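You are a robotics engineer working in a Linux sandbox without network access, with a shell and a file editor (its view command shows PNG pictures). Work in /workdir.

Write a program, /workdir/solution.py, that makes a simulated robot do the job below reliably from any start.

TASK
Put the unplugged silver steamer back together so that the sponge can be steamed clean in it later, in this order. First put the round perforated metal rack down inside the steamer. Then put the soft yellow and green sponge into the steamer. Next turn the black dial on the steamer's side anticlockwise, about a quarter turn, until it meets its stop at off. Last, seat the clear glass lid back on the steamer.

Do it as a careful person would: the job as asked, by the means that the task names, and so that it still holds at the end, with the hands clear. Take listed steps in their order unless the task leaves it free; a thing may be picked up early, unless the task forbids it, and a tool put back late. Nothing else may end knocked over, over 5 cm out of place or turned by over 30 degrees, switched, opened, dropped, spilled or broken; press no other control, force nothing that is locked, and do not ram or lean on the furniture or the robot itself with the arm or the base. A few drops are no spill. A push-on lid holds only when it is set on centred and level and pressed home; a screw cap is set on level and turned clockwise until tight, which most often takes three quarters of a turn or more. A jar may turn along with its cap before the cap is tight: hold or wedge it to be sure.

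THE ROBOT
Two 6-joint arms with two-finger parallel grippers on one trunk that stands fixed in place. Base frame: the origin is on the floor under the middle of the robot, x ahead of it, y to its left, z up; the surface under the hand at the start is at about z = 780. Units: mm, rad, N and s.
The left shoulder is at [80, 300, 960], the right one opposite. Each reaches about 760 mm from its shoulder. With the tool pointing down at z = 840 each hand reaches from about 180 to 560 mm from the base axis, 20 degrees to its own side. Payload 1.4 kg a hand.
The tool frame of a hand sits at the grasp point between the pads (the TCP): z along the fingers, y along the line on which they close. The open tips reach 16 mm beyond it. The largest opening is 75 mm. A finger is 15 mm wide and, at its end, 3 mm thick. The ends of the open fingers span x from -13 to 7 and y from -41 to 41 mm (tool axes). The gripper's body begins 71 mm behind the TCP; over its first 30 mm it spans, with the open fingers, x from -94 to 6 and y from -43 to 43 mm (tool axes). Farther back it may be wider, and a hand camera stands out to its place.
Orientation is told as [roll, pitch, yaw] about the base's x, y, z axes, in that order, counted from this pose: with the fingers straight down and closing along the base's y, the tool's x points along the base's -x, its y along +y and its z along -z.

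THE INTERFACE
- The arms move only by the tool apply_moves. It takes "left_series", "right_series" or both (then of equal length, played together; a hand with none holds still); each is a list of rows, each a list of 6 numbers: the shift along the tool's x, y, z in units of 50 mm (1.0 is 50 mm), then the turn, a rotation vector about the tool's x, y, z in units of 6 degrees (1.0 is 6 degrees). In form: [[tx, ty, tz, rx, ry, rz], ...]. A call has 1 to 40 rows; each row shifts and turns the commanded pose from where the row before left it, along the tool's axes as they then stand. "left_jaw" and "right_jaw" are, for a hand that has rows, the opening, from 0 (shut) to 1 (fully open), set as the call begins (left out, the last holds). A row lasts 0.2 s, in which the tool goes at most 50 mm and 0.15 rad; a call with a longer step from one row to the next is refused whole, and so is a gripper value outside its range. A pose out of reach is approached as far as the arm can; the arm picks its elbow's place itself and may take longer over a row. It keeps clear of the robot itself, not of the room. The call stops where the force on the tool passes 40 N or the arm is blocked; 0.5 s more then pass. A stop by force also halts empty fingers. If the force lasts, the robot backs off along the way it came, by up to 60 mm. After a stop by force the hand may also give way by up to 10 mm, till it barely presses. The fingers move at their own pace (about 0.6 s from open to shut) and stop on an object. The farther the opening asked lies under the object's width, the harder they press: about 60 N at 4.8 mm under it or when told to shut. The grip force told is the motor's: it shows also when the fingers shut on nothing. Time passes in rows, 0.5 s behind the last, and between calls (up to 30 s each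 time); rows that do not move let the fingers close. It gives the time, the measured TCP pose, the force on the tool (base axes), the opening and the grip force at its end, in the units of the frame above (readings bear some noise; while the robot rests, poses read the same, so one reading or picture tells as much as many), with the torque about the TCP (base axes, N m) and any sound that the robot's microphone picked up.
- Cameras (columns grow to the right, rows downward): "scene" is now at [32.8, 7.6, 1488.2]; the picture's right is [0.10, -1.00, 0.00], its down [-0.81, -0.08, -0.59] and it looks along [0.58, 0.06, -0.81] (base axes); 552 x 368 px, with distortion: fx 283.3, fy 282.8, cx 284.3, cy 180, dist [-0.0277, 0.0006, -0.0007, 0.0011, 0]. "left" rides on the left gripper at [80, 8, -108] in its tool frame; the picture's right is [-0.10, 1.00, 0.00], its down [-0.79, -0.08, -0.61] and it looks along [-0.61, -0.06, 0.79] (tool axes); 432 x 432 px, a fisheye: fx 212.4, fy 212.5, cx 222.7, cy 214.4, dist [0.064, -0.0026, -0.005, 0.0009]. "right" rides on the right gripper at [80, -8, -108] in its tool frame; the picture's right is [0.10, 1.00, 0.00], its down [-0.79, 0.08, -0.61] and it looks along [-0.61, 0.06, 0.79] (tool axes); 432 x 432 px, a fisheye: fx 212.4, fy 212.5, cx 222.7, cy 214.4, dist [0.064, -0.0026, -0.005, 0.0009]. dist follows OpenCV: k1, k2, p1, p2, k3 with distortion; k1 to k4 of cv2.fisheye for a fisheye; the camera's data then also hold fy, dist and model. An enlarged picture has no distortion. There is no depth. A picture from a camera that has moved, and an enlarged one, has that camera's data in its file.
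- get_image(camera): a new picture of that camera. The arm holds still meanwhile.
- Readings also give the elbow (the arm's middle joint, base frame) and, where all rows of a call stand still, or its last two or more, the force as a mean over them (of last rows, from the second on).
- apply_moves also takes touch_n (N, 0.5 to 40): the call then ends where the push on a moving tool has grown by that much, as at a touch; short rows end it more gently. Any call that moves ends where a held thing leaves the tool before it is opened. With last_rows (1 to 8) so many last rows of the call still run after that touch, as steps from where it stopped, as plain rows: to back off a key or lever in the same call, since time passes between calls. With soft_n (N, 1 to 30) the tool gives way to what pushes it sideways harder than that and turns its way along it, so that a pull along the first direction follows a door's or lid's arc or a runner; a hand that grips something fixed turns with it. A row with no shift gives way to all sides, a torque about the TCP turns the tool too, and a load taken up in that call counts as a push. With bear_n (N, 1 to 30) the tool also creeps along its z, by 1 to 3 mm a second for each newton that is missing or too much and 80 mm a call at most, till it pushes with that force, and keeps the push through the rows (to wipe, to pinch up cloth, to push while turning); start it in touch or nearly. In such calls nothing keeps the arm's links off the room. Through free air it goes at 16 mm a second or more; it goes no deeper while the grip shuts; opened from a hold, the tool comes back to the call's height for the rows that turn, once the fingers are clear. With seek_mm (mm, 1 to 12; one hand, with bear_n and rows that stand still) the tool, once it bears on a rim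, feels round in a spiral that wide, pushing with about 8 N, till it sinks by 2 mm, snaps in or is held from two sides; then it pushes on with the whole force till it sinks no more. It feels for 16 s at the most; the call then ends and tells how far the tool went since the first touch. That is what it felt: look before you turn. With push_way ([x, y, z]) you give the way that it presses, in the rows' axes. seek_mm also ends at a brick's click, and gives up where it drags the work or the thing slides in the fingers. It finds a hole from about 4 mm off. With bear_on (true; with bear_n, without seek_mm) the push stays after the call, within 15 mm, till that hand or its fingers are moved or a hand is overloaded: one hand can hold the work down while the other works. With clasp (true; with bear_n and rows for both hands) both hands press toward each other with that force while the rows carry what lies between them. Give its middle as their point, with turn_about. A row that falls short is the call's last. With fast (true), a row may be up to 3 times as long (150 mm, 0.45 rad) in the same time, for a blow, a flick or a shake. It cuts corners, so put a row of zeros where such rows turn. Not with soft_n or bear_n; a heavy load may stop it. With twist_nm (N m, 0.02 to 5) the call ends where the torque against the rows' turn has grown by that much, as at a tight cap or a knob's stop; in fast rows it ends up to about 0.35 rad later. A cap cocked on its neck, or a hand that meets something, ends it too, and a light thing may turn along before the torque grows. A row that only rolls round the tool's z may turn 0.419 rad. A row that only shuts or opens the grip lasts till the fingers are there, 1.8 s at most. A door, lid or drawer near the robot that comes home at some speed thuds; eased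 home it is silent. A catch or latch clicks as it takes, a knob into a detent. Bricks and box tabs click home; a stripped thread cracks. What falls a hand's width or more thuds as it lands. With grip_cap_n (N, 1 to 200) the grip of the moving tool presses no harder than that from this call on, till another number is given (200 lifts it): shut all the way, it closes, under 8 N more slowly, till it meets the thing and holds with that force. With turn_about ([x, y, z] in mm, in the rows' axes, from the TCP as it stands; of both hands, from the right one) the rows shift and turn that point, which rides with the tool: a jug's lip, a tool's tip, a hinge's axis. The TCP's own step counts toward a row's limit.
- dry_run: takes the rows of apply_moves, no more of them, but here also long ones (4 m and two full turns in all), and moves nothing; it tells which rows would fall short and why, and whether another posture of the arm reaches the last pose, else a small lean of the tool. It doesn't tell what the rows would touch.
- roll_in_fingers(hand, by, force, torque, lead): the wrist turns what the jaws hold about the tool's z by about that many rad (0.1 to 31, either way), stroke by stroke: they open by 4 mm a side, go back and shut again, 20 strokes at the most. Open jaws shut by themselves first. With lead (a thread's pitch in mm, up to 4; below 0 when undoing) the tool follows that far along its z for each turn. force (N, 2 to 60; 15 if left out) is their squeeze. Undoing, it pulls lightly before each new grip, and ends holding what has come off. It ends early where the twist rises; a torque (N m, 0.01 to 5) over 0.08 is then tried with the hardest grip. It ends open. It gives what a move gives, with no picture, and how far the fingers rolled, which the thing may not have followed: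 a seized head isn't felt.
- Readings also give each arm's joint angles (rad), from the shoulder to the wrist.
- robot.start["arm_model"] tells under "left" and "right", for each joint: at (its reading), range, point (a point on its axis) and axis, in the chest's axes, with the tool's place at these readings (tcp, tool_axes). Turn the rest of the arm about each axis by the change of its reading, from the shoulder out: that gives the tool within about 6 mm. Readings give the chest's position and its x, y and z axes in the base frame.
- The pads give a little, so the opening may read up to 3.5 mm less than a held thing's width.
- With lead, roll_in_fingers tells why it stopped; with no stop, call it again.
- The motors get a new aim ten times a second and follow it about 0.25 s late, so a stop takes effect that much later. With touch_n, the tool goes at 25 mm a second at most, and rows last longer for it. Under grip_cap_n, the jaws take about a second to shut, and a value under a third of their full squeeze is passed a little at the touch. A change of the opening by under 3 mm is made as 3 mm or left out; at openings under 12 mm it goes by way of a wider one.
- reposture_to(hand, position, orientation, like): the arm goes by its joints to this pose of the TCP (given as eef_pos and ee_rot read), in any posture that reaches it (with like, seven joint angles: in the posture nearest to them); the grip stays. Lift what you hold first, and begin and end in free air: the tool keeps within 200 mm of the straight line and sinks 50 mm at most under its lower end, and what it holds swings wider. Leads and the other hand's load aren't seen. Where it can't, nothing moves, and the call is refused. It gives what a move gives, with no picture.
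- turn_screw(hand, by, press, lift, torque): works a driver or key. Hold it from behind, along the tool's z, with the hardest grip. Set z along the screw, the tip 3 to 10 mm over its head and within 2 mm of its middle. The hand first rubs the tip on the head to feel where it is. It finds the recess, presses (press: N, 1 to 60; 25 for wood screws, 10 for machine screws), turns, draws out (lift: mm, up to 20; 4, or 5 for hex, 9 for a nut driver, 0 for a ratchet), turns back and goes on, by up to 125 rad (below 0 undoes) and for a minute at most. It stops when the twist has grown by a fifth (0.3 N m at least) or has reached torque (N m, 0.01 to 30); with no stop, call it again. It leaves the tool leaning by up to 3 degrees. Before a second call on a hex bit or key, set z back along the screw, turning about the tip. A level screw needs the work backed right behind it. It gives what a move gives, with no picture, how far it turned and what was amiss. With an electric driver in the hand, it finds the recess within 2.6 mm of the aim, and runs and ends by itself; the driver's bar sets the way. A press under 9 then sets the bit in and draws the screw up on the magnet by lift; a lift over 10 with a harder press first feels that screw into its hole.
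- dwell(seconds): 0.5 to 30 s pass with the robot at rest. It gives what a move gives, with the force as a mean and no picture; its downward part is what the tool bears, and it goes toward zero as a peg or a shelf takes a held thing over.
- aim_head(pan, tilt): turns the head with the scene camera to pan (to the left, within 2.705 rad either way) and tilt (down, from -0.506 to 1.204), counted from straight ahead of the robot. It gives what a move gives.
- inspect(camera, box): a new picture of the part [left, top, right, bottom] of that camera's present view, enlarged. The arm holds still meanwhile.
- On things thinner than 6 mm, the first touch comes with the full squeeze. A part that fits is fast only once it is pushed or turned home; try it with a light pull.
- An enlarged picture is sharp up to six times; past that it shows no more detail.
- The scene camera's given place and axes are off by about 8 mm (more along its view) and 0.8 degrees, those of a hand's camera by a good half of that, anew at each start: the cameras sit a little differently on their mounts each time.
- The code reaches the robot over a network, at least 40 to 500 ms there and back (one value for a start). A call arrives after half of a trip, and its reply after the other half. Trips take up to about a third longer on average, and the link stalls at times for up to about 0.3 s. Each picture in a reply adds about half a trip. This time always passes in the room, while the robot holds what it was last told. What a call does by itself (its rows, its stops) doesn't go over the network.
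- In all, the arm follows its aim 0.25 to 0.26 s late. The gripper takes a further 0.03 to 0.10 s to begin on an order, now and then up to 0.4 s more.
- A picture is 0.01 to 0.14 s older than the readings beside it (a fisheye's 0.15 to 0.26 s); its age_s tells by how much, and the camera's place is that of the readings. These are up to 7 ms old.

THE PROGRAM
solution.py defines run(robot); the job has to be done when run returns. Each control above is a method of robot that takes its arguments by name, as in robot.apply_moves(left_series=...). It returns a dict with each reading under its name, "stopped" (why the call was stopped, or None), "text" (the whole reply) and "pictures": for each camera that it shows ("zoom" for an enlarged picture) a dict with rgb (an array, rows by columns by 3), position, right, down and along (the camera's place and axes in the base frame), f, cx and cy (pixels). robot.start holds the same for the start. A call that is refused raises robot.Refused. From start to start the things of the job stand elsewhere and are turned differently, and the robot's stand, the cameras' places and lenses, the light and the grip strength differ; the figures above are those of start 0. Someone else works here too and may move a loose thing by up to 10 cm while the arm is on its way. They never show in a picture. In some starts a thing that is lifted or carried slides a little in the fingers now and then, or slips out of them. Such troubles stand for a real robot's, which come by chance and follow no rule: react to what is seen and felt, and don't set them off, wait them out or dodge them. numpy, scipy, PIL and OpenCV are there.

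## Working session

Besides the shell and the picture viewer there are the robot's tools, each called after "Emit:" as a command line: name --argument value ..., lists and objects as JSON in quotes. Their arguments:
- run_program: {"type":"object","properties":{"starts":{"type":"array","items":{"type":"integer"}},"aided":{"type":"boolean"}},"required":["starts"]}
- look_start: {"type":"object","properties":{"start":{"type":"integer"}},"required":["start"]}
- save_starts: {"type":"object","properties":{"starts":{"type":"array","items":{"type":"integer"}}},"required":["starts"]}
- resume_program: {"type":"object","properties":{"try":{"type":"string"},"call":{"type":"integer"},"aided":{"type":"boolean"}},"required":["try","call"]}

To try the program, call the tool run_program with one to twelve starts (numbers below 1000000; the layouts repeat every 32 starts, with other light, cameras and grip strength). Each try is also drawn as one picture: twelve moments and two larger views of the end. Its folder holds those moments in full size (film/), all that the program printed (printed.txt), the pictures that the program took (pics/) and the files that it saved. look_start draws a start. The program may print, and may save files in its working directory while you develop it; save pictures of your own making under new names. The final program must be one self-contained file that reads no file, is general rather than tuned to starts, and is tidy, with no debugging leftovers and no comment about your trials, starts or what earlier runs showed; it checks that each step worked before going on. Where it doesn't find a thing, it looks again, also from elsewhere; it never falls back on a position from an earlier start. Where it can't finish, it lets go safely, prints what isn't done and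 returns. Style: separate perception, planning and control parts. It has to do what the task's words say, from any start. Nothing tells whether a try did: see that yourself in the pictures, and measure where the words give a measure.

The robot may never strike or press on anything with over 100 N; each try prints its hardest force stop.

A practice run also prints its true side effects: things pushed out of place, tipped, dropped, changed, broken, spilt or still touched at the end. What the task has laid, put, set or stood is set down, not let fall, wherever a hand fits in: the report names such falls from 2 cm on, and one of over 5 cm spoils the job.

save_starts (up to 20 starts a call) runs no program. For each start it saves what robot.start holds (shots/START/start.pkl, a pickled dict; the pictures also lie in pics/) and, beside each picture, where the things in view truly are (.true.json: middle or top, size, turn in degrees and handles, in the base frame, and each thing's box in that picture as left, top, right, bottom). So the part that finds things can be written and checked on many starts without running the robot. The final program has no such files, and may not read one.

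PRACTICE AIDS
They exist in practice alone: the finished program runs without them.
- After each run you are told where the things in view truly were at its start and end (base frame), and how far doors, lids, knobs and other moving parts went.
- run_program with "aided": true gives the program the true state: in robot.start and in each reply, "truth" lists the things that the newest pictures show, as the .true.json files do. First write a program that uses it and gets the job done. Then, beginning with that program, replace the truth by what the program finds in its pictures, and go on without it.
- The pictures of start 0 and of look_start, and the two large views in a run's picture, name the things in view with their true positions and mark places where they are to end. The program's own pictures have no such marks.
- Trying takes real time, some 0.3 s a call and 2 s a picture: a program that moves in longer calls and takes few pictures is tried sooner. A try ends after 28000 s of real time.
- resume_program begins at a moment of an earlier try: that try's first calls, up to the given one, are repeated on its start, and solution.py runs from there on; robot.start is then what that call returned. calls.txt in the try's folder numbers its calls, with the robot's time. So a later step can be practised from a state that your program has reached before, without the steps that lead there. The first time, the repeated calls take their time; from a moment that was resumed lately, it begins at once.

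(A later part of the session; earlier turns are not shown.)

```bash
cd /workdir; cat src/d_hand.py; cat src/a_base.py
```

```text
# ---------------------------------------------------------------- control

class Link:
    """The robot together with its newest readings."""

    def __init__(self, robot):
        self.robot, self.readings = robot, dict(robot.start)

    def call(self, control, **arguments):
        try:
            reply = getattr(self.robot, control)(**arguments)
        except self.robot.Refused as refusal:
            raise Trouble(f'the robot refused {control}: {refusal}') from None
        self.readings.update(reply)
        return reply

    def play(self, series, jaw=None, **options):
        """Plays the rows of one hand, or of both at once."""
        count = max(map(len, series.values()))
        try:
            for i in range(0, count, 40):
                for hand, rows in series.items():
                    options[f'{hand.name}_series'] = np.pad(rows, [(0, count - len(rows)), (0, 0)])[i:i + 40].tolist()
                    if jaw is not None:
                        options[f'{hand.name}_jaw'] = jaw / FULL_OPENING
                reply = self.call('apply_moves', **options)
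                if reply['stopped'] or any('out of reach' in key for key in reply):
                    reason = reply['stopped'] or 'out of reach'
                    raise (Blocked if 'blocked' in reason else Trouble)(f'a move fell short: {reason}')
        except Trouble:
            for hand in series:
                hand.restart()
            raise


class Hand:
    """Moves one arm through postures. The soft joints trail their command, so the command leads by sag and drag."""

    FRICTION = np.radians([0.2, 0.5, 0.4, 0.3, 0.3, 0.3])
    MOST_LEAD = 74.0
    GRIPS = {'steamer': (8, 28), 'rack': (0.8, 6), 'sponge': (12, 67), 'dial': (5, 14), 'lid': (34, 50)}

    def __init__(self, link, name):
        self.link, self.name = link, name
        self.arm = Arm(link.robot.start, name)
        self.load, self.source, self.unclasp = None, None, None
        self.way_back, self.burden = [], 0.0
        self.restart()

    def read(self, key):
        return self.link.readings[f'{self.name}_{key}']

    def reading(self):
        return frame(self.read('eef_pos'), Rotation.from_euler('xyz', self.read('ee_rot')).as_matrix() * [-1, 1, -1])

    def tool(self):
        return self.arm.biased(self.reading())

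    def posture(self):
        return np.array(self.read('joint angles'))[Arm.JOINTS]

    def restart(self):
        """Takes up the command from where the arm is, as the robot roughly does after a stop."""
        self.in_step = False
        self.aim, self.sag, self.drag = self.reading(), np.zeros(6), np.zeros(6)
        self.goal = self.command = self.posture()

    def rows_through(self, commands, pace):
        """The rows that take the commanded pose through postures, at up to pace mm a row and easing to a halt."""
        way = np.vstack([self.command, *np.linspace([self.command, *commands[:-1]], commands, 9, axis=1)[:, 1:]])
        tools = self.arm.chain(way)[0]
        turns = np.maximum(norm(turn_between(tools[:-1], tools[1:])), 0.7 * norm(np.diff(way, axis=0)))
        marks = np.cumsum(np.r_[0, np.maximum(norm(np.diff(origin(tools), axis=0)), max(200, pace / 0.12) * turns)])
        left = [0.0]
        while left[-1] <= marks[-1]:
            left.append(left[-1] + min(pace, 1.5 + 0.35 * left[-1]))
        aims = self.arm.chain(columns(*(np.interp(marks[-1] - left[-2::-1], marks, joint) for joint in way.T)))[0]
        steps = np.linalg.inv([self.aim, *aims[:-1]]) @ aims
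        self.aim, self.command = aims[-1], way[-1]
        return columns(origin(steps) / 50, turn_between(np.eye(4), steps) / rad(6))

    def rows_along(self, path, pace):
        """The rows that bring the arm itself through postures."""
        commands = []
        for q in path:
            self.drag, self.goal = np.clip(self.drag + 2 * (q - self.goal), -self.FRICTION, self.FRICTION), q
            commands.append(np.clip(q + self.sag + self.drag, *self.arm.hard_limits))
        return self.rows_through(commands, pace)

    def follow(self, path, pace=40.0, jaw=None, **options):
        """Moves through postures. A heavy load alone can count as a block at the goal; that only drops the lead."""
        sag = self.sag
        try:
            self.link.play({self: self.rows_along(path, pace)}, jaw, **options)
        except Blocked:
            short = origin(self.arm.tool(path[-1]) - self.tool())
            if self.load is None or norm(short[:2]) > 20 or not -10 < short[2] < 60:
                raise
            self.goal = self.command = path[-1]
            self.aim, self.sag = self.arm.chain(self.goal[None])[0][0], sag

    def line(self, shift, turn=0.0, stiffness=60.0):
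        """Postures that shift the tool straight on from its goal, whatever it may touch."""
        return Planner(self.arm, {}, 15).line(self.goal, shift, turn, stiffness)[0]

    def enter(self, path, pace=15.0, **options):
        """Follows a path into a tight place and notes the way back out."""
        self.way_back = [self.goal, *path[:-1]][::-1] + self.way_back
        self.follow(path, pace, **options)

    def lower(self, path, pace):
        """Enters in stages, trimming the lead between them; gives up where the hand is held back."""
        for stage in (path[:2], *np.array_split(path[2:], math.ceil(len(path[2:]) / 3))):
            self.trim()
            self.enter(list(stage), pace)
            if self.lag()[0][2] < -25:
                raise Trouble(f'something is in the way of the {self.name} hand')

    def leave(self, pace=20.0):
        """Goes back out the way it came; where that falls short, it skips ahead on the way."""
        while self.way_back:
            try:
                self.follow(self.way_back, pace)
                self.way_back = []
            except Trouble:
                gaps = norm(origin(self.arm.chain(np.array(self.way_back))[0] - self.reading()))
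                if len(gaps) == 1 and gaps[0] > 25:
                    raise
                self.way_back = self.way_back[min(np.argmin(gaps) + 1, max(len(gaps) - 1, 1)):]

    def synchronise(self):
        """Sets the robot's commanded pose outright, so that it is known exactly again. Needs free air."""
        if not self.in_step:
            goal, sag = self.goal, self.sag
            aim = self.arm.chain((goal + sag)[None])[0][0]
            angles = Rotation.from_matrix(aim[:3, :3] * [-1, 1, -1]).as_euler('xyz')
            with contextlib.suppress(Trouble):
                reply = self.link.call('reposture_to', hand=self.name, position=origin(aim).tolist(),
                                       orientation=angles.tolist(), like=np.insert(goal + sag, 2, 0).tolist())
                self.restart()
                if not reply['stopped']:
                    self.aim, self.goal, self.sag, self.command, self.in_step = aim, goal, sag, goal + sag, True

    def lag(self):
        """The shift and the turn from where the tool is to where it should be."""
        tool, wanted = self.tool(), self.arm.tool(self.goal)
        return origin(wanted) - origin(tool), turn_between(tool, wanted)

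    def spare_lead(self):
        """How much farther the command may lie from the tool before the robot takes the arm for blocked."""
        return self.MOST_LEAD - norm(origin(self.aim - self.tool()))

    def trim(self):
        """Adds to the lead the least change of the joints that makes up for the lag."""
        goal, now = pose_goal(self.arm.chain(self.goal[None])[0][0]), self.posture()
        residuals = goal(self.arm.chain(now + 1e-4 * np.eye(7, 6, -1))[0])
        J = (residuals[1:] - residuals[0]) / 1e-4
        change = -np.linalg.solve(J @ J.T + 60 ** 2 * np.eye(6), J @ goal(self.reading()[None])[0])
        rise = self.lag()[0][2]
        if rise > 0:
            change *= np.clip(self.spare_lead() / rise, 0, 1)
        self.sag = np.clip(self.sag + change, -0.3, 0.3)
        self.drag = np.clip(self.drag + change, -self.FRICTION, self.FRICTION)

    def bear(self, force, rise=0.0):
        """Leads the command so that the tool bears a weight and rises by so much, as far as the arm allows."""
        self.burden = force + min(rise, self.spare_lead()) / 10
        self.sag = self.arm.give(self.goal, Z * self.burden)

    def settle(self, within=2.5, tries=3):
        for _ in range(tries):
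            shift, turn = self.lag()
            if norm(shift) < within and norm(turn) < within / 100:
                break
            self.trim()
            self.follow([self.goal], pace=15.0)

    def set_jaw(self, opening, **options):
        self.link.play({self: np.zeros((3, 6))}, opening, **options)

    def grip(self, force):
        """Shuts the fingers. A first, passing touch of the pads can stop the call; then it is taken up again."""
        goal, sag = self.goal, self.sag
        try:
            self.set_jaw(0, grip_cap_n=force)
        except Trouble:
            self.sag = sag
            self.follow([goal], 8.0)
            self.set_jaw(0, grip_cap_n=force)

    def let_go(self, opening):
        self.load = None
        self.set_jaw(opening)
        self.unclasp = None

    def release(self, opening):
        """Opens the fingers where the hand is, and takes all lead off the command as they open."""
        self.load, self.goal, self.sag, self.drag = None, self.posture(), np.zeros(6), np.zeros(6)
        self.follow([self.goal], 15.0, opening)

    def holds(self, name):
        return self.GRIPS[name][0] < self.read('opening') < self.GRIPS[name][1]


class Eyes:
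    """Takes pictures and finds things in them. The world is the base frame as the levelled scene camera sees it."""

    GAZES = ((0.0, 0.98), (-0.35, 0.9), (0.35, 0.9))
    HALF_SIZE = {'steamer': 150, 'rack': 100, 'held rack': 100, 'sponge': 80, 'lid': 125, 'held lid': 125}
    SCENE_SUPPORT = {'steamer': 0.35, 'rack': 0.5, 'held rack': 0.32, 'sponge': 0.45, 'lid': 0.42, 'held lid': 0.28}
    HAND_SUPPORT = {'steamer': 0.27, 'rack': 0.25, 'sponge': 0.35, 'knob': 0.38, 'dial': 0.3}
    TURN_TRUST = {'steamer': (1, 1, 0.5), 'rack': 1, 'sponge': (0.4, 0.4, 1), 'knob': (1, 1, 0), 'dial': 0.7}

    def __init__(self, link):
        self.link, self.gaze, self.overview = link, None, None
        self.scene_mount, self.correction = np.eye(4), np.eye(4)
        self.hand_mounts = {'left': np.zeros(3), 'right': np.zeros(3)}

    def picture(self, camera, correction, around=None, point=None, half=None):
        """A whole picture; or, given one, its enlarged part that spans half so many mm around a point."""
        if around is None:
            return View(self.link.call('get_image', camera=camera)['pictures'][camera], correction)
        size = around.size
        reach = np.minimum(half * around.pixels_per_mm(point) * size / size[1], size / 2)
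        middle = np.clip(around.project(point), reach, size - reach)
        box = [int(value) for value in np.r_[middle - reach, middle + reach]]
        return View(self.link.call('inspect', camera=camera, box=box)['pictures']['zoom'], correction)

    def survey(self, gaze):
        if gaze != self.gaze:
            self.link.call('aim_head', pan=gaze[0], tilt=gaze[1])
        self.gaze, self.overview = gaze, self.picture('scene', np.eye(4))
        camera = self.overview.camera
        self.overview.camera = camera @ self.scene_mount
        self.correction = self.overview.camera @ np.linalg.inv(camera)

    def close_up(self, point, half):
        """An enlarged scene picture; the head is raised for what is high above the table."""
        gaze = (0.0, 0.72) if point[2] > TABLE_Z + RIM_HEIGHT + 15 else self.GAZES[0]
        margin = half * self.overview.pixels_per_mm(point)
        if gaze != self.gaze and norm(outside(self.overview.project(point), margin, self.overview.size - margin)) > 0:
            self.survey(gaze)
        return self.picture('scene', self.correction, self.overview, point, half)

    def measure(self, name, guess, reach=25.0, lean=0.04, depth=14.0, turned=False):
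        """A thing's frame near a guess, by the scene camera; None if it does not show there."""
        view = self.close_up(origin(guess), self.HALF_SIZE[name] + reach / 2)
        T, support = SHAPES[name].measure(view, guess, reach, lean, depth, turned)
        return T if support > self.SCENE_SUPPORT[name] else None

    def find(self, name):
        """A thing's frame anywhere on the table, with other gazes if need be; None if it is not there."""
        for gaze in self.GAZES:
            self.survey(gaze)
            for guess in SHAPES[name].candidates(self.overview, RESTING_Z[name]):
                T = self.measure(name, guess, turned=True)
                if T is not None:
                    return T
        return None

    def shifted(self, name, thing):
        """A thing's new frame, if it shows, even partly hidden, a little way off its known place; else None."""
        self.survey(self.GAZES[0])
        span = np.arange(-112, 113, 4.0)
        frames = moved(thing, np.array([[x, y, 0] for x in span for y in span]))
        best = frames[np.argmax(self.overview.support(frames, SHAPES[name].coarse, 1.3))]
        T = self.measure(name, best, turned=True) if apart(best, thing) > 9 else None
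        return T if T is not None and apart(T, thing) > 8 else None

    def level_by(self, rack):
        if tilt(rack) < rad(4):
            camera = self.overview.camera
            self.scene_mount = self.scene_mount @ np.linalg.inv(camera) @ levelling(camera, rack) @ camera
            self.survey(self.gaze)

    def calibrate(self, hand, picture):
        error, support = mount_error(View(picture), hand.reading(), hand.read('opening'))
        if support > 0.3:
            self.hand_mounts[hand.name] = error

    def hand_view(self, hand, point=None, half=None):
        """The hand camera's picture, placed in the world; enlarged around a point if one is given."""
        correction = hand.tool() @ frame(self.hand_mounts[hand.name]) @ np.linalg.inv(hand.reading())
        view = self.picture(hand.name, correction)
        return view if point is None else self.picture(hand.name, correction, view, point, half)

    def sight(self, hand, name, thing, reach=40.0):
        """Sets the arm's bias so that its camera sees a thing where it is known to be."""
        view = self.hand_view(hand, origin(thing), 40 + reach) if name == 'dial' else self.hand_view(hand)
        seen, support = SHAPES[name].measure(view, thing, reach, 0.08, reach / 2)
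        if support < self.HAND_SUPPORT[name]:
            raise Trouble(f'the {hand.name} hand does not see the {name} where it was')
        turn = rotation(turn_between(seen, thing) * self.TURN_TRUST[name])
        hand.arm.set_bias(hand.reading(), frame(origin(thing), turn) @ frame(-origin(seen)) @ hand.tool())
"""Puts the steamer together: rack in, sponge in, dial to off, lid on.

Lengths are in mm, angles in rad. A frame is a 4 x 4 pose; most functions also take stacks of them.
The frames of the things:
  steamer  middle of the rim, x out through the dial, z up
  dial     middle of the face that bears the bar, z outward, x to the right and y up as one faces it
  rack     middle of the plate's top, x toward a leg, z up
  sponge   middle, x along its length, z through the green face
  lid      middle of the rim's underside, z through the knob

The parts: geometry, perception (outlines fitted to the pictures' edges), planning (postures and paths),
control (the hands and the cameras), and the job, which strings them together.
"""
import contextlib
import math

import cv2
import numpy as np
from scipy.spatial.transform import Rotation

rad = math.radians
X, Y, Z = np.eye(3)

TABLE_Z = 780.0
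TRUNK_FRONT, TRUNK_TOP = 150.0, 900.0
RIM_HEIGHT, RIM_INNER, RIM_OUTER = 240.0, 90.0, 107.0
POT_DEPTH = 185.0
DIAL = np.array([[0, 0, 1, 115.0], [1, 0, 0, 0], [0, 1, 0, -188.0], [0, 0, 0, 1]])
DIAL_OFF = math.pi / 2
RACK_RADIUS, RACK_HEIGHT = 80.0, 60.0
SPONGE_HALF = np.array([45.0, 30.0, 16.0])
LID_RADIUS, LID_SKIRT, KNOB_HEIGHT = 107.0, 6.5, 53.5
RESTING_Z = {'steamer': TABLE_Z + RIM_HEIGHT, 'rack': TABLE_Z + RACK_HEIGHT,
             'sponge': TABLE_Z + SPONGE_HALF[2], 'lid': TABLE_Z}
RADIUS = {'steamer': 135.0, 'rack': RACK_RADIUS, 'sponge': 55.0, 'lid': LID_RADIUS}
DEEP_REACH = 555.0
FULL_OPENING = 75.0


class Trouble(Exception):
    """A step could not be done."""


class Blocked(Trouble):
    """The robot ended a move because the tool stayed far from its command."""


# ---------------------------------------------------------------- geometry

def norm(v):
    return np.linalg.norm(v, axis=-1)


def unit(v):
    return np.asarray(v, float) / (norm(v)[..., None] + 1e-12)


def heading(angle):
    return np.stack([np.cos(angle), np.sin(angle), np.zeros_like(angle, float)], -1)


def azimuth(v):
    return np.arctan2(v[..., 1], v[..., 0])


def wrap(angle, period=2 * math.pi):
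    return (angle + period / 2) % period - period / 2


def rotation(vector):
    return Rotation.from_rotvec(np.array(vector, float)).as_matrix()


def frame(position=(0, 0, 0), axes=np.eye(3)):
    T = np.zeros(np.broadcast_shapes(np.shape(position)[:-1], np.shape(axes)[:-2]) + (4, 4))
    T[..., :3, :3], T[..., :3, 3], T[..., 3, 3] = axes, position, 1
    return T


def origin(T):
    return T[..., :3, 3]


def axis(T, index):
    return T[..., :3, index]


def tilt(T):
    return np.arccos(np.clip(T[..., 2, 2], -1, 1))


def place(T, points):
    return points @ np.swapaxes(T[..., :3, :3], -1, -2) + T[..., None, :3, 3]


def apart(A, B):
    """The level distance between two frames."""
    return norm(origin(A - B)[..., :2])


def moved(T, shift=(0, 0, 0), turn=(0, 0, 0)):
    """The frame shifted, and turned about its own origin, both in base axes."""
    return frame(origin(T) + shift, rotation(turn) @ T[..., :3, :3])


def turn_between(A, B):
    return Rotation.from_matrix(B[..., :3, :3] @ np.swapaxes(A[..., :3, :3], -1, -2)).as_rotvec()


def spin(angle):
    return frame(axes=rotation(np.multiply.outer(angle, Z)))


def turns_about_z(period, count):
    return spin(period * (np.arange(count) - count // 2) / count)


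def tool_axes(bearing, dip, roll=0.0):
    """Fingers along a bearing, dipping below level; at roll 0 the hand camera hangs underneath."""
    z = heading(bearing) * math.cos(dip) - Z * math.sin(dip)
    y = heading(bearing + math.pi / 2)
    return np.c_[np.cross(y, z), y, z] @ rotation(Z * roll)


def columns(*parts):
    return np.column_stack(parts)


def outside(value, low, high):
    return value - np.clip(value, low, high)


def search(score, start, spread, rounds=12, count=200):
    """Climbs a batched score by the cross-entropy method; returns the best parameters and their score."""
    random = np.random.default_rng(0)
    mean, scale = np.array(start, float), np.array(spread, float)
    best, shape = mean, np.eye(len(mean))
    for _ in range(rounds):
        steps = random.standard_normal((count, len(mean))) @ np.linalg.cholesky(shape).T
        trials = np.vstack([best, mean, mean + steps * scale])
        values = score(trials)
        order = np.argsort(-values)
        best, value = trials[order[0]], values[order[0]]
        elite = trials[order[:count // 8]]
        offsets = (elite - mean) / np.maximum(scale, 1e-9)
        shape = 0.3 * shape + 0.7 * offsets.T @ offsets / len(elite) + 1e-9 * np.eye(len(mean))
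        mean = elite.mean(0)
    return best, float(value)
```

```bash
cd /workdir; cat src/c_plan.py src/c_steps.py
```

```text
# ---------------------------------------------------------------- planning

def corner(a, b):
    """Signed distance to the region where both signed distances are negative."""
    return np.hypot(np.maximum(a, 0), np.maximum(b, 0)) + np.minimum(np.maximum(a, b), 0)


def distance_to(name, thing, points):
    x, y, z = np.moveaxis((points - origin(thing)) @ thing[:3, :3], -1, 0)
    r = np.hypot(x, y)
    if name == 'steamer':
        wall = corner(np.maximum(r - RIM_OUTER + np.minimum(-0.03 * z, 4), RIM_INNER + 0.04 * z - r), z)
        return np.minimum(wall, corner(corner(np.abs(np.abs(y) - 118) - 17, np.abs(x) - 38), np.abs(z + 38) - 10))
    if name == 'dial':
        return corner(r - 17, np.abs(z + 3) - 13)
    if name == 'sponge':
        return corner(corner(np.abs(x) - SPONGE_HALF[0], np.abs(y) - SPONGE_HALF[1]), np.abs(z) - SPONGE_HALF[2])
    if name == 'rack':
        return corner(r - RACK_RADIUS, z)
    return np.minimum(corner(r - LID_RADIUS, z - 38 + 24 * (r / LID_RADIUS) ** 2), corner(r - 22, z - 63))


def limb_distance(points, start, end):
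    limb, offset = (end - start)[:, None], points - start[:, None]
    share = np.clip((offset * limb).sum(-1) / (limb * limb).sum(-1), 0, 1)[..., None]
    return norm(offset - share * limb)


def hand_spheres(opening, side):
    """Spheres (x, y, z, radius) that cover the fingers, the gripper and its camera, in the tool frame."""
    spheres = [[-44, 0, z, 31] for z in (-110, -130, -150)] + [[-82, 0, -104, 14], [-44, 0, -170, 38]]
    spheres += [[x, side * 6, -128, 8] for x in range(-5, 75, 12)] + [[88, side * 8, -128, 21]]
    finger_edges = (((6, 1.5, 13), (6, 5, -15)), ((6, 9, -26), (6, 25, -58)), ((-6, 1.5, 13), (-30, 5, -12)),
                    ((-45, 9, -24), (-90, 25, -59)), ((6, 25, -66), (-90, 25, -66)))
    for sign in (-1, 1):
        for a, b in finger_edges:
            spheres += [[x, sign * (y + opening / 2), z, 2] for x, y, z in np.linspace(a, b, 4)]
        spheres += [[x, sign * 39, z, 4] for x in (2, -21, -44, -67, -90) for z in (-75, -92)]
        spheres += [[x, sign * 14, z, 4] for x in (2, -90) for z in (-75, -92)]
    spheres = np.array(spheres, float)
    spheres[:, 3] += 4 + 0.04 * norm(spheres[:, :3])
    return spheres


def load_spheres(name, hold):
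    """Spheres that cover a thing held at the given frame within the tool frame."""
    around = heading(np.arange(24) * math.pi / 12)
    if name == 'rack':
        legs = around[::8]
        points = np.vstack([around * RACK_RADIUS, legs * 52 - Z * 30, legs * 46 - Z * 57])
    elif name == 'lid':
        points = around * LID_RADIUS
    else:
        points = np.array([[x, y, z] for x in (-1, 0, 1) for y in (-1, 1) for z in (-1, 1)]) * SPONGE_HALF
    return np.c_[place(hold, points), np.full(len(points), 4.5)]


class Arm:
    """Kinematics of one arm. Its bias takes a pose as the motors read it to the pose that the cameras see."""

    JOINTS = [0, 1, 3, 4, 5, 6]
    LIMB_RADII = [60, 56] + [52] * 6
    STIFFNESS = 1000 * np.array([80, 80, 55, 17, 10, 10])

    def __init__(self, start, name):
        model, chest = start['arm_model'][name], np.array(start['chest position'])
        at, point, span, axes = (np.array(model[key], float)[self.JOINTS] for key in ('at', 'point', 'range', 'axis'))
        self.side = 1 if name == 'left' else -1
        self.at, self.points = at, point + chest
        self.crosses = [np.cross(np.eye(3), unit(a)) for a in axes]
        self.end = frame(model['tcp'] + chest, Rotation.from_matrix(np.array(model['tool_axes']).T).as_matrix())
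        self.hard_limits, self.limits = span.T + [[0.01], [-0.01]], span.T + [[0.08], [-0.08]]
        self.hard_limits[0, 2], self.limits[0, 2] = 0.4, 0.6
        self.forget_bias()

    def forget_bias(self):
        self.bias_shift, self.bias_turn = np.zeros(3), np.zeros(3)

    def biased(self, reading):
        return moved(reading, self.bias_shift, self.bias_turn)

    def set_bias(self, reading, seen):
        self.bias_shift, self.bias_turn = origin(seen) - origin(reading), turn_between(reading, seen)

    def chain(self, q):
        """Tool frames, as they would be read, and joint places for a stack of postures."""
        R, t, joints = np.tile(np.eye(3), (len(q), 1, 1)), np.zeros((len(q), 3)), []
        for i, K in enumerate(self.crosses):
            joints.append(R @ self.points[i] + t)
            angle = (q[:, i] - self.at[i])[:, None, None]
            R = R @ (np.eye(3) + np.sin(angle) * K + (1 - np.cos(angle)) * (K @ K))
            t = joints[-1] - R @ self.points[i]
        return frame(t, R) @ self.end, np.stack(joints, 1)

    def tool(self, q):
        return self.biased(self.chain(q[None])[0][0])

    def body(self, q, spheres):
        """Tool frames; centres and radii of spheres that cover the hand and the arm; their distance to the robot."""
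        reading, joints = self.chain(q)
        shoulder, elbow, wrist, knuckle = np.moveaxis(joints[:, 1:5], 1, 0)
        forearm = [wrist + (elbow - wrist) * share for share in np.linspace(0, 1, 6)]
        limbs = np.stack([knuckle, (knuckle + wrist) / 2, *forearm], 1)
        own = np.concatenate([place(reading, spheres[:, :3]), limbs], 1)
        distance = corner(own[..., 0] - TRUNK_FRONT, own[..., 2] - TRUNK_TOP)
        distance[:, -6] -= 8  # the robot keeps its wrist farther from its trunk than the rest
        distance[:, :-6] = np.minimum(distance[:, :-6], limb_distance(own[:, :-6], shoulder, elbow) - 65)
        T = self.biased(reading)
        points = np.concatenate([place(T, spheres[:, :3]), limbs + self.bias_shift], 1)
        return T, points, np.r_[spheres[:, 3], self.LIMB_RADII], distance

    def give(self, q, force):
        """How far the soft joints must be led for the tool to exert a force."""
        places = origin(self.chain(q + 1e-4 * np.eye(7, 6, -1))[0])
        return (places[1:] - places[0]) / 1e-4 @ force / self.STIFFNESS

    def bearing(self, point):
        return azimuth(point - self.points[0])

    def reach(self, thing):
        return norm((origin(thing) - self.points[1])[..., :2])

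    def seeds(self, point, count=12, roll=0.0, spread=2.0):
        """Postures to start a search from: toward a point, with the tool rolled by about so much."""
        swing, last = -self.side * self.bearing(point), -self.side * roll
        return np.random.default_rng(0).uniform([swing - 0.3, 0.2, 0.5, 0.0, 0.9, last - spread],
                                                [swing + 0.3, 1.0, 1.6, 1.2, 2.2, last + spread], (count, 6))

    def solve(self, residual, seeds, rounds=40):
        """Least squares over the joints from several seeds at once; returns the postures and misfits, best first."""
        low, high = self.limits
        q = np.clip(np.atleast_2d(seeds), low, high)
        damping, r = np.full(len(q), 300.0), residual(q)
        for _ in range(rounds):
            nudged = residual((q[:, None] + 1e-4 * np.eye(6)).reshape(-1, 6)).reshape(len(q), 6, -1)
            J = (nudged - r[:, None]) / 1e-4
            slope = (J @ r[..., None])[..., 0]
            free = ~(((q <= low) & (slope > 0)) | ((q >= high) & (slope < 0)))
            J = J * free[..., None]
            normal = J @ J.transpose(0, 2, 1) + damping[:, None, None] * np.eye(6)
            step = -np.linalg.solve(normal, (slope * free)[..., None])[..., 0]
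            trial = np.clip(q + step * np.minimum(1, 0.4 / (np.abs(step).max(1, keepdims=True) + 1e-9)), low, high)
            trial_r = residual(trial)
            better = norm(trial_r) < norm(r)
            q[better], r[better] = trial[better], trial_r[better]
            damping = np.clip(np.where(better, damping / 3, damping * 5), 1e-2, 1e9)
            if np.abs(step).max() < 2e-4:
                break
        order = np.argsort(norm(r))
        return q[order], norm(r)[order]


def pose_goal(target, stiffness=100.0):
    """Residuals that draw the tool to a frame; the stiffness weighs turns against shifts."""
    return lambda T: columns(origin(T) - origin(target), stiffness * (T - target)[:, :3, :3].reshape(-1, 9))


class Planner:
    """Finds postures and paths for one arm, with a given opening and load, among given things.

    While the fingers go for one thing, which is then left out, the wrist gives the others a wider berth.
    """

    def __init__(self, arm, things, opening, load=None, without=None, margin=0.0):
        self.arm, self.load, self.margin = arm, load, margin
        self.things = {name: thing for name, thing in things.items() if name != without}
        self.spheres = hand_spheres(opening, arm.side)
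        if load is not None:
            self.spheres = np.vstack([self.spheres, load_spheres(*load)])
        self.berth = np.r_[np.zeros(len(self.spheres)), np.full(len(Arm.LIMB_RADII), 0 if without is None else 12)]

    def gaps(self, q):
        """Tool frames, and how far each sphere of the arm is from the nearest thing."""
        T, points, radii, distance = self.arm.body(q, self.spheres)
        floor = TABLE_Z + np.clip(0.1 * norm(points - origin(T)[:, None]) - 7, -5, 10)
        distance = np.minimum(distance, points[..., 2] - floor)
        for name, thing in self.things.items():
            distance = np.minimum(distance, distance_to(name, thing, points) - self.berth)
        return T, distance - radii - self.margin

    def posture(self, goal, seeds, near=None):
        """The posture that best meets a goal and keeps clear; and its misfit."""
        def residual(q):
            T, gaps = self.gaps(q)
            return columns(goal(T), 2 * np.minimum(gaps, 0), 20 * (q - (q if near is None else near)))

        if np.ndim(seeds) == 2:
            unhindered = self.arm.solve(lambda q: goal(self.arm.biased(self.arm.chain(q)[0])), seeds, 8)[0]
            seeds = np.vstack([seeds, unhindered])
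        postures, misfits = self.arm.solve(residual, seeds)
        return postures[0], float(misfits[0])

    def track(self, goals, q):
        """Postures that meet one goal after another, each near the one before; and the worst misfit."""
        path, worst = [], 0.0
        for goal in goals:
            q, misfit = self.posture(goal, q, near=q)
            path.append(q)
            worst = max(worst, misfit)
        return path, worst

    def line(self, q, shift, turn=0.0, stiffness=60.0):
        """Postures that shift the tool along a straight line and turn it about the vertical; and the worst misfit."""
        start, count = self.arm.tool(q), max(math.ceil(norm(shift) / 20), 1)
        shares = np.arange(1, count + 1) / count
        return self.track([pose_goal(moved(start, shift * share, Z * turn * share), stiffness) for share in shares], q)

    def route(self, start, end, berth=40.0):
        """A path through free air: the straight one in joint space, bent where it passes too near to something."""
        share = np.linspace(0, 1, 21)[1:, None]

        def paths(bends):
            bent = np.sin(math.pi * share) * bends[:, None, :6] + np.sin(2 * math.pi * share) * bends[:, None, 6:]
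            return np.clip(start + share * (end - start) + bent, *self.arm.hard_limits)

        def score(bends):
            gaps = self.gaps(paths(bends).reshape(-1, 6))[1].min(1).reshape(len(bends), -1)
            crowding = np.maximum(berth - gaps, 0) ** 2 + 20 * np.maximum(8 - gaps, 0) ** 2
            return -crowding.mean(1) - 400 * norm(bends) ** 2

        bends = np.zeros(12)
        if score(bends[None])[0] < -10:
            bends = search(score, bends, [0.25] * 6 + [0.12] * 6, rounds=12, count=64)[0]
        return list(paths(bends[None])[0])


def plan_rest(arm):
    """A posture swung out to the side, clear of the work and of the scene camera's view."""
    bearing = arm.side * rad(62)
    target = frame(arm.points[0] * [1, 1, 0] + heading(bearing) * 370 + Z * 1010, tool_axes(bearing, rad(60)))
    return Planner(arm, {}, FULL_OPENING).posture(pose_goal(target), arm.seeds(origin(target), 4))[0]


def plan_look(planner, point, eye, near=None):
    """A posture from which the hand camera, as near to the given eye as it gets, sees a point past the fingers."""
    side = planner.arm.side
    lens, gaze = np.array([[80.0, 8.0 * side, -108.0]]), unit([-0.35, -0.04 * side, 0.94])

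    def goal(T):
        camera = place(T, lens)[:, 0]
        return columns(0.25 * (camera - eye), 70 * (T[:, :3, :3] @ gaze - unit(point - camera)))
    return planner.posture(goal, planner.arm.seeds(point) if near is None else near, near)[0]


OUT_OF_REACH = 40.0
RACK_STAND_OFF = 68.0
LID_OVERSHOOT = 5.0


def held(hold, goal):
    """Turns a goal for a held thing's frames into one for the tool's."""
    return lambda T: goal(T @ hold)


def level_goal(point, stiffness=150.0):
    return lambda T: columns(origin(T) - point, stiffness * (axis(T, 2) - Z))


def plan_grasp(planner, goals, seeds, back, up):
    """Of several goals with their costs, the one that is best to reach and to leave.

    Returns its index, the grasp's posture and the posture that stands off from it.
    """
    plans = []
    for index, (goal, cost) in enumerate(goals):
        if plans and cost > min(plan[0] for plan in plans):
            continue
        q, misfit = planner.posture(goal, seeds)
        way, worst = planner.line(q, -back * axis(planner.arm.tool(q), 2) + up * Z)
        plans.append((cost + misfit + worst, misfit, index, q, way[-1]))
    _, misfit, *plan = min(plans, key=lambda plan: plan[0])
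    if misfit > OUT_OF_REACH:
        raise Trouble('it is out of reach')
    return plan


def plan_steamer_place(arms, things):
    """The nearest frame that the steamer can be carried to and where both arms reach down to its floor."""
    x, y = np.meshgrid(*[np.arange(-200.0, 201, 5)] * 2)
    shifts = np.c_[x.ravel(), y.ravel(), np.zeros(x.size)]
    way = moved(things['steamer'], np.multiply.outer(np.linspace(0, 1, 9), shifts))
    cost = norm(shifts) + sum(10 * np.maximum(arm.reach(way[-1]) - DEEP_REACH + 30, 0) for arm in arms)
    for name in things.keys() - {'steamer', 'dial'}:
        room = apart(way, things[name]) - RADIUS[name] - RADIUS['steamer']
        cost += 30 * np.maximum(np.minimum(room[0], 0) - room.min(0), 0)
    return way[-1, np.argmin(cost)]


def rim_goal(steamer, way, dip):
    """The fingers straddle the rim where it faces a way, and dip along it with the camera underneath."""
    point = origin(steamer) + way * (RIM_INNER + RIM_OUTER) / 2 - Z * 12
    return lambda T: columns(origin(T) - point, 120 * (axis(T, 1) - way * np.sign(way[1])),
                             40 * (axis(T, 2)[:, 2] + math.sin(dip)))


def plan_rim_approach(planner, steamer, far, way, seeds):
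    """Postures that bring the open fingers down over the rim, dipping no more than they can at the carry's far end."""
    q = planner.posture(rim_goal(moved(far, Z * 20), way, rad(50)), seeds)[0]
    dip = max(math.asin(-axis(planner.arm.tool(q), 2)[2]), rad(34))
    q, misfit = planner.posture(rim_goal(steamer, way, dip), seeds)
    if misfit > OUT_OF_REACH:
        raise Trouble("the steamer's rim is out of reach")
    return planner.line(q, Z * 35 - 70 * axis(planner.arm.tool(q), 2))[0][::-1] + [q]


def rack_hold(arm, leg, slant=rad(35)):
    """The rack in the fingers: a leg lies so far round from the pinch, its middle at a slant from the tool's z."""
    toward = np.array([math.sin(slant), 0, math.cos(slant)])
    x = np.array([math.sin(leg - slant), 0, -math.cos(leg - slant)])
    up = -arm.side * Y
    return frame(60 * toward, np.c_[x, np.cross(up, x), up])


def pinch_goal(rack, hold, back=0.0, up=0.0):
    """The fingers pinch the plate's edge, one above the other, or stand off from there; they may dip to find room."""
    target = rack @ np.linalg.inv(hold)
    target = moved(target, Z * up - back * axis(target, 2))
    return lambda T: columns(origin(T) - origin(target), 120 * (axis(T, 0) - axis(target, 0)),
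                             30 * (axis(T, 2) - axis(target, 2) + 0.1 * Z))


def plan_rack_grasp(planner, rack):
    """Returns the rack's frame by the leg to grasp it near, its hold, and the grasp's posture."""
    choices = []
    for leg, cost in ((25, 0), (34, 2), (-35, 4), (43, 6), (-44, 8), (55, 16)):
        for turned in rack @ turns_about_z(2 * math.pi, 3):
            hold = rack_hold(planner.arm, rad(leg))
            aside = abs(wrap(azimuth(axis(turned @ np.linalg.inv(hold), 2)) - planner.arm.bearing(origin(rack))))
            choices += [(turned, hold, cost + 3 * aside)] * int(aside < rad(80))
    choices.sort(key=lambda choice: choice[2])
    seeds = planner.arm.seeds(origin(rack), 6, -planner.arm.side * math.pi / 2, 0.3)
    index, grasp, _ = plan_grasp(planner, [(pinch_goal(*c[:2]), c[2]) for c in choices], seeds, RACK_STAND_OFF, 0)
    return *choices[index][:2], grasp


def plan_rack_approach(planner, rack, hold, q):
    """Postures that slide the open fingers, level, from clear of the plate over its edge."""
    path, misfit = planner.track([pinch_goal(rack, hold, back) for back in np.linspace(RACK_STAND_OFF, 0, 5)], q)
    if misfit > OUT_OF_REACH:
        raise Trouble('there is no room for the hand beside the rack')
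    return path


def plan_entry(planner, goal, depth, seeds, near):
    """Postures that lower the load straight down by a depth to a goal in the steamer; and their misfit."""
    hold, steamer = planner.load[1], planner.things['steamer']
    inside = held(hold, lambda T: columns(goal(T), np.maximum(apart(T, steamer) - 65, 0)))
    q, misfit = planner.posture(inside, seeds, near)
    low = planner.arm.tool(q) @ hold

    def raised(lift):
        return held(hold, lambda T: columns((origin(T - low) - Z * lift) * [0.6, 0.6, 1],
                                            60 * (axis(T, 2) - axis(low, 2)), 8 * (axis(T, 0) - axis(low, 0))))

    return planner.track([raised(lift) for lift in range(20, depth + 1, 20)], q)[0][::-1] + [q], misfit


def plan_rack_entry(planner, near=None):
    """The rack goes in nearly on edge, as the hand holds it by its rim, and comes to stand on the steamer's floor."""
    rim = origin(planner.things['steamer'])

    def standing(R):
        lean = tilt(R)
        lowest = origin(R)[:, 2] - RACK_RADIUS * np.sin(np.minimum(lean, math.pi / 2))
        return columns(0.7 * (lowest - rim[2] + POT_DEPTH), 0.2 * (origin(R) - rim)[:, :2], 14 * (lean - rad(60)),
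                       57 * np.maximum(lean - rad(82), 0), 12 * (axis(R, 2)[:, 0] + 0.55))

    return plan_entry(planner, standing, 220, planner.arm.seeds(rim, 12, 0.0, 0.5), near)


def plan_rack_press(planner, rack):
    """Postures that bring the shut fingertips in and press the rack's raised leg down; and how far they stay short."""
    rim, way = origin(planner.things['steamer']), unit(axis(rack, 0) * [1, 1, 0])
    plate = rim - Z * (POT_DEPTH - RACK_HEIGHT)

    def tip(T):
        return origin(T) + 15 * axis(T, 2)

    def pressed(T):
        out, aside, up = np.array([way, np.cross(Z, way), Z]) @ (tip(T) - plate).T
        return columns(0.05 * (out - 48), outside(out, 45, 66), 0.4 * aside, 0.3 * up,
                       200 * np.maximum(axis(T, 2)[:, 2] + 0.55, 0))

    q = planner.posture(pressed, planner.arm.seeds(rim, 16))[0]
    end = tip(planner.arm.tool(q))
    start = origin(rack) + axis(rack, 0) * ((end - rim) @ way) + Z * 15
    above = (start + rim) / 2 * [1, 1, 0] + Z * (rim[2] + 45)
    points = np.vstack([np.linspace(end, start, 5)[1:], np.linspace(start, above, 5)[1:]])
    path = planner.track([lambda T, point=point: (tip(T) - point) * [1, 1, 0.6] for point in points], q)[0]
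    return path[::-1] + [q], end[2] - plate[2]


def sponge_hold(dip):
    """The sponge in the fingers, taken near one end with the tool dipping so much; the rest lies under the camera."""
    return np.linalg.inv(frame([27, 0, 9], tool_axes(0.0, dip)))


def plan_sponge_entry(planner, near=None):
    """The sponge goes in as level as the hand can hold it there, till it bears lightly on the rack."""
    rim = origin(planner.things['steamer'])
    corners = np.array([[x, y, z] for x in (-1, 1) for y in (-1, 1) for z in (-1, 1)]) * SPONGE_HALF
    plate = rim[2] - POT_DEPTH + RACK_HEIGHT

    def lying(S):
        return columns(place(S, corners)[..., 2].min(1) - plate + 6, 0.15 * (origin(S) - rim)[:, :2],
                       8 * axis(S, 0)[:, 2], 30 * axis(S, 1)[:, 2], 80 * np.maximum(tilt(S) - rad(62), 0))

    return plan_entry(planner, lying, 180, planner.arm.seeds(rim, 8, 0.0, 0.4), near)


def dial_goal(dial, turn, off=0.0):
    """The pads lie on the dial's bar as it stands after a turn; the fingers may lean within the bar's plane."""
    bar = dial @ spin(turn)
    tip = np.array([[7.0, 0, 15], [-7, 0, 15], [-24, 0, -8]])

    def goal(T):
        local = np.linalg.inv(bar) @ T
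        corners = place(local, tip)
        pad = corners[:, :2].mean(1) - 4 * axis(local, 2)
        across = axis(local, 1)
        return columns(0.5 * pad[:, 0], pad[:, 1], corners[..., 2].min(1) - 1 - off,
                       120 * across[:, 0], 45 * across[:, 2], 12 * (axis(local, 2) + Z),
                       60 * np.maximum(axis(local, 2)[:, 2] + 0.7, 0), 100 * np.maximum(axis(T, 2)[:, 2] + 0.17, 0))
    return goal


def plan_dial(planner, dial, start):
    """Postures that come in to the dial, those that turn it a little past its stop, and their worst misfit."""
    plans, end = [], DIAL_OFF + rad(12)
    for roll in (-math.pi / 2, math.pi / 2):
        seeds = planner.arm.seeds(origin(dial), 8, roll - start, 0.4)
        q = planner.posture(dial_goal(dial, start), seeds)[0]
        turning, misfit = planner.track([dial_goal(dial, turn) for turn in np.linspace(start, end, 11)], q)
        leaving, worst = planner.track([dial_goal(dial, start, off) for off in (10, 20, 30)], q)
        plans.append((leaving[::-1] + [q], turning, max(misfit, worst)))
    return min(plans, key=lambda plan: plan[2])


def knob_goal(lid, dip):
    """The fingers reach a little past the middle of the lid's knob, from any bearing, with the camera underneath."""
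    knob = origin(lid) + axis(lid, 2) * KNOB_HEIGHT
    return lambda T: columns(origin(T) - axis(T, 2) * [5, 5, 0] - knob, 150 * axis(T, 1)[:, 2],
                             90 * (axis(T, 2)[:, 2] + math.sin(dip)), 90 * (axis(T, 0)[:, 2] + math.cos(dip)))


def plan_lid_hover(planner, hold):
    """The posture that holds the lid level and high, as nearly over the steamer as the arm gets with reach to spare.

    Also returns its misfit.
    """
    above = origin(planner.things['steamer']) + Z * 140

    def high(lid):
        return columns((origin(lid) - above) * [0.2, 0.2, 1], 150 * (axis(lid, 2) - Z))

    q, misfit = planner.posture(held(hold, high), planner.arm.seeds(above, 6, 0.0, 0.4))
    return planner.line(q, -Z * 40)[0][-1], misfit
```

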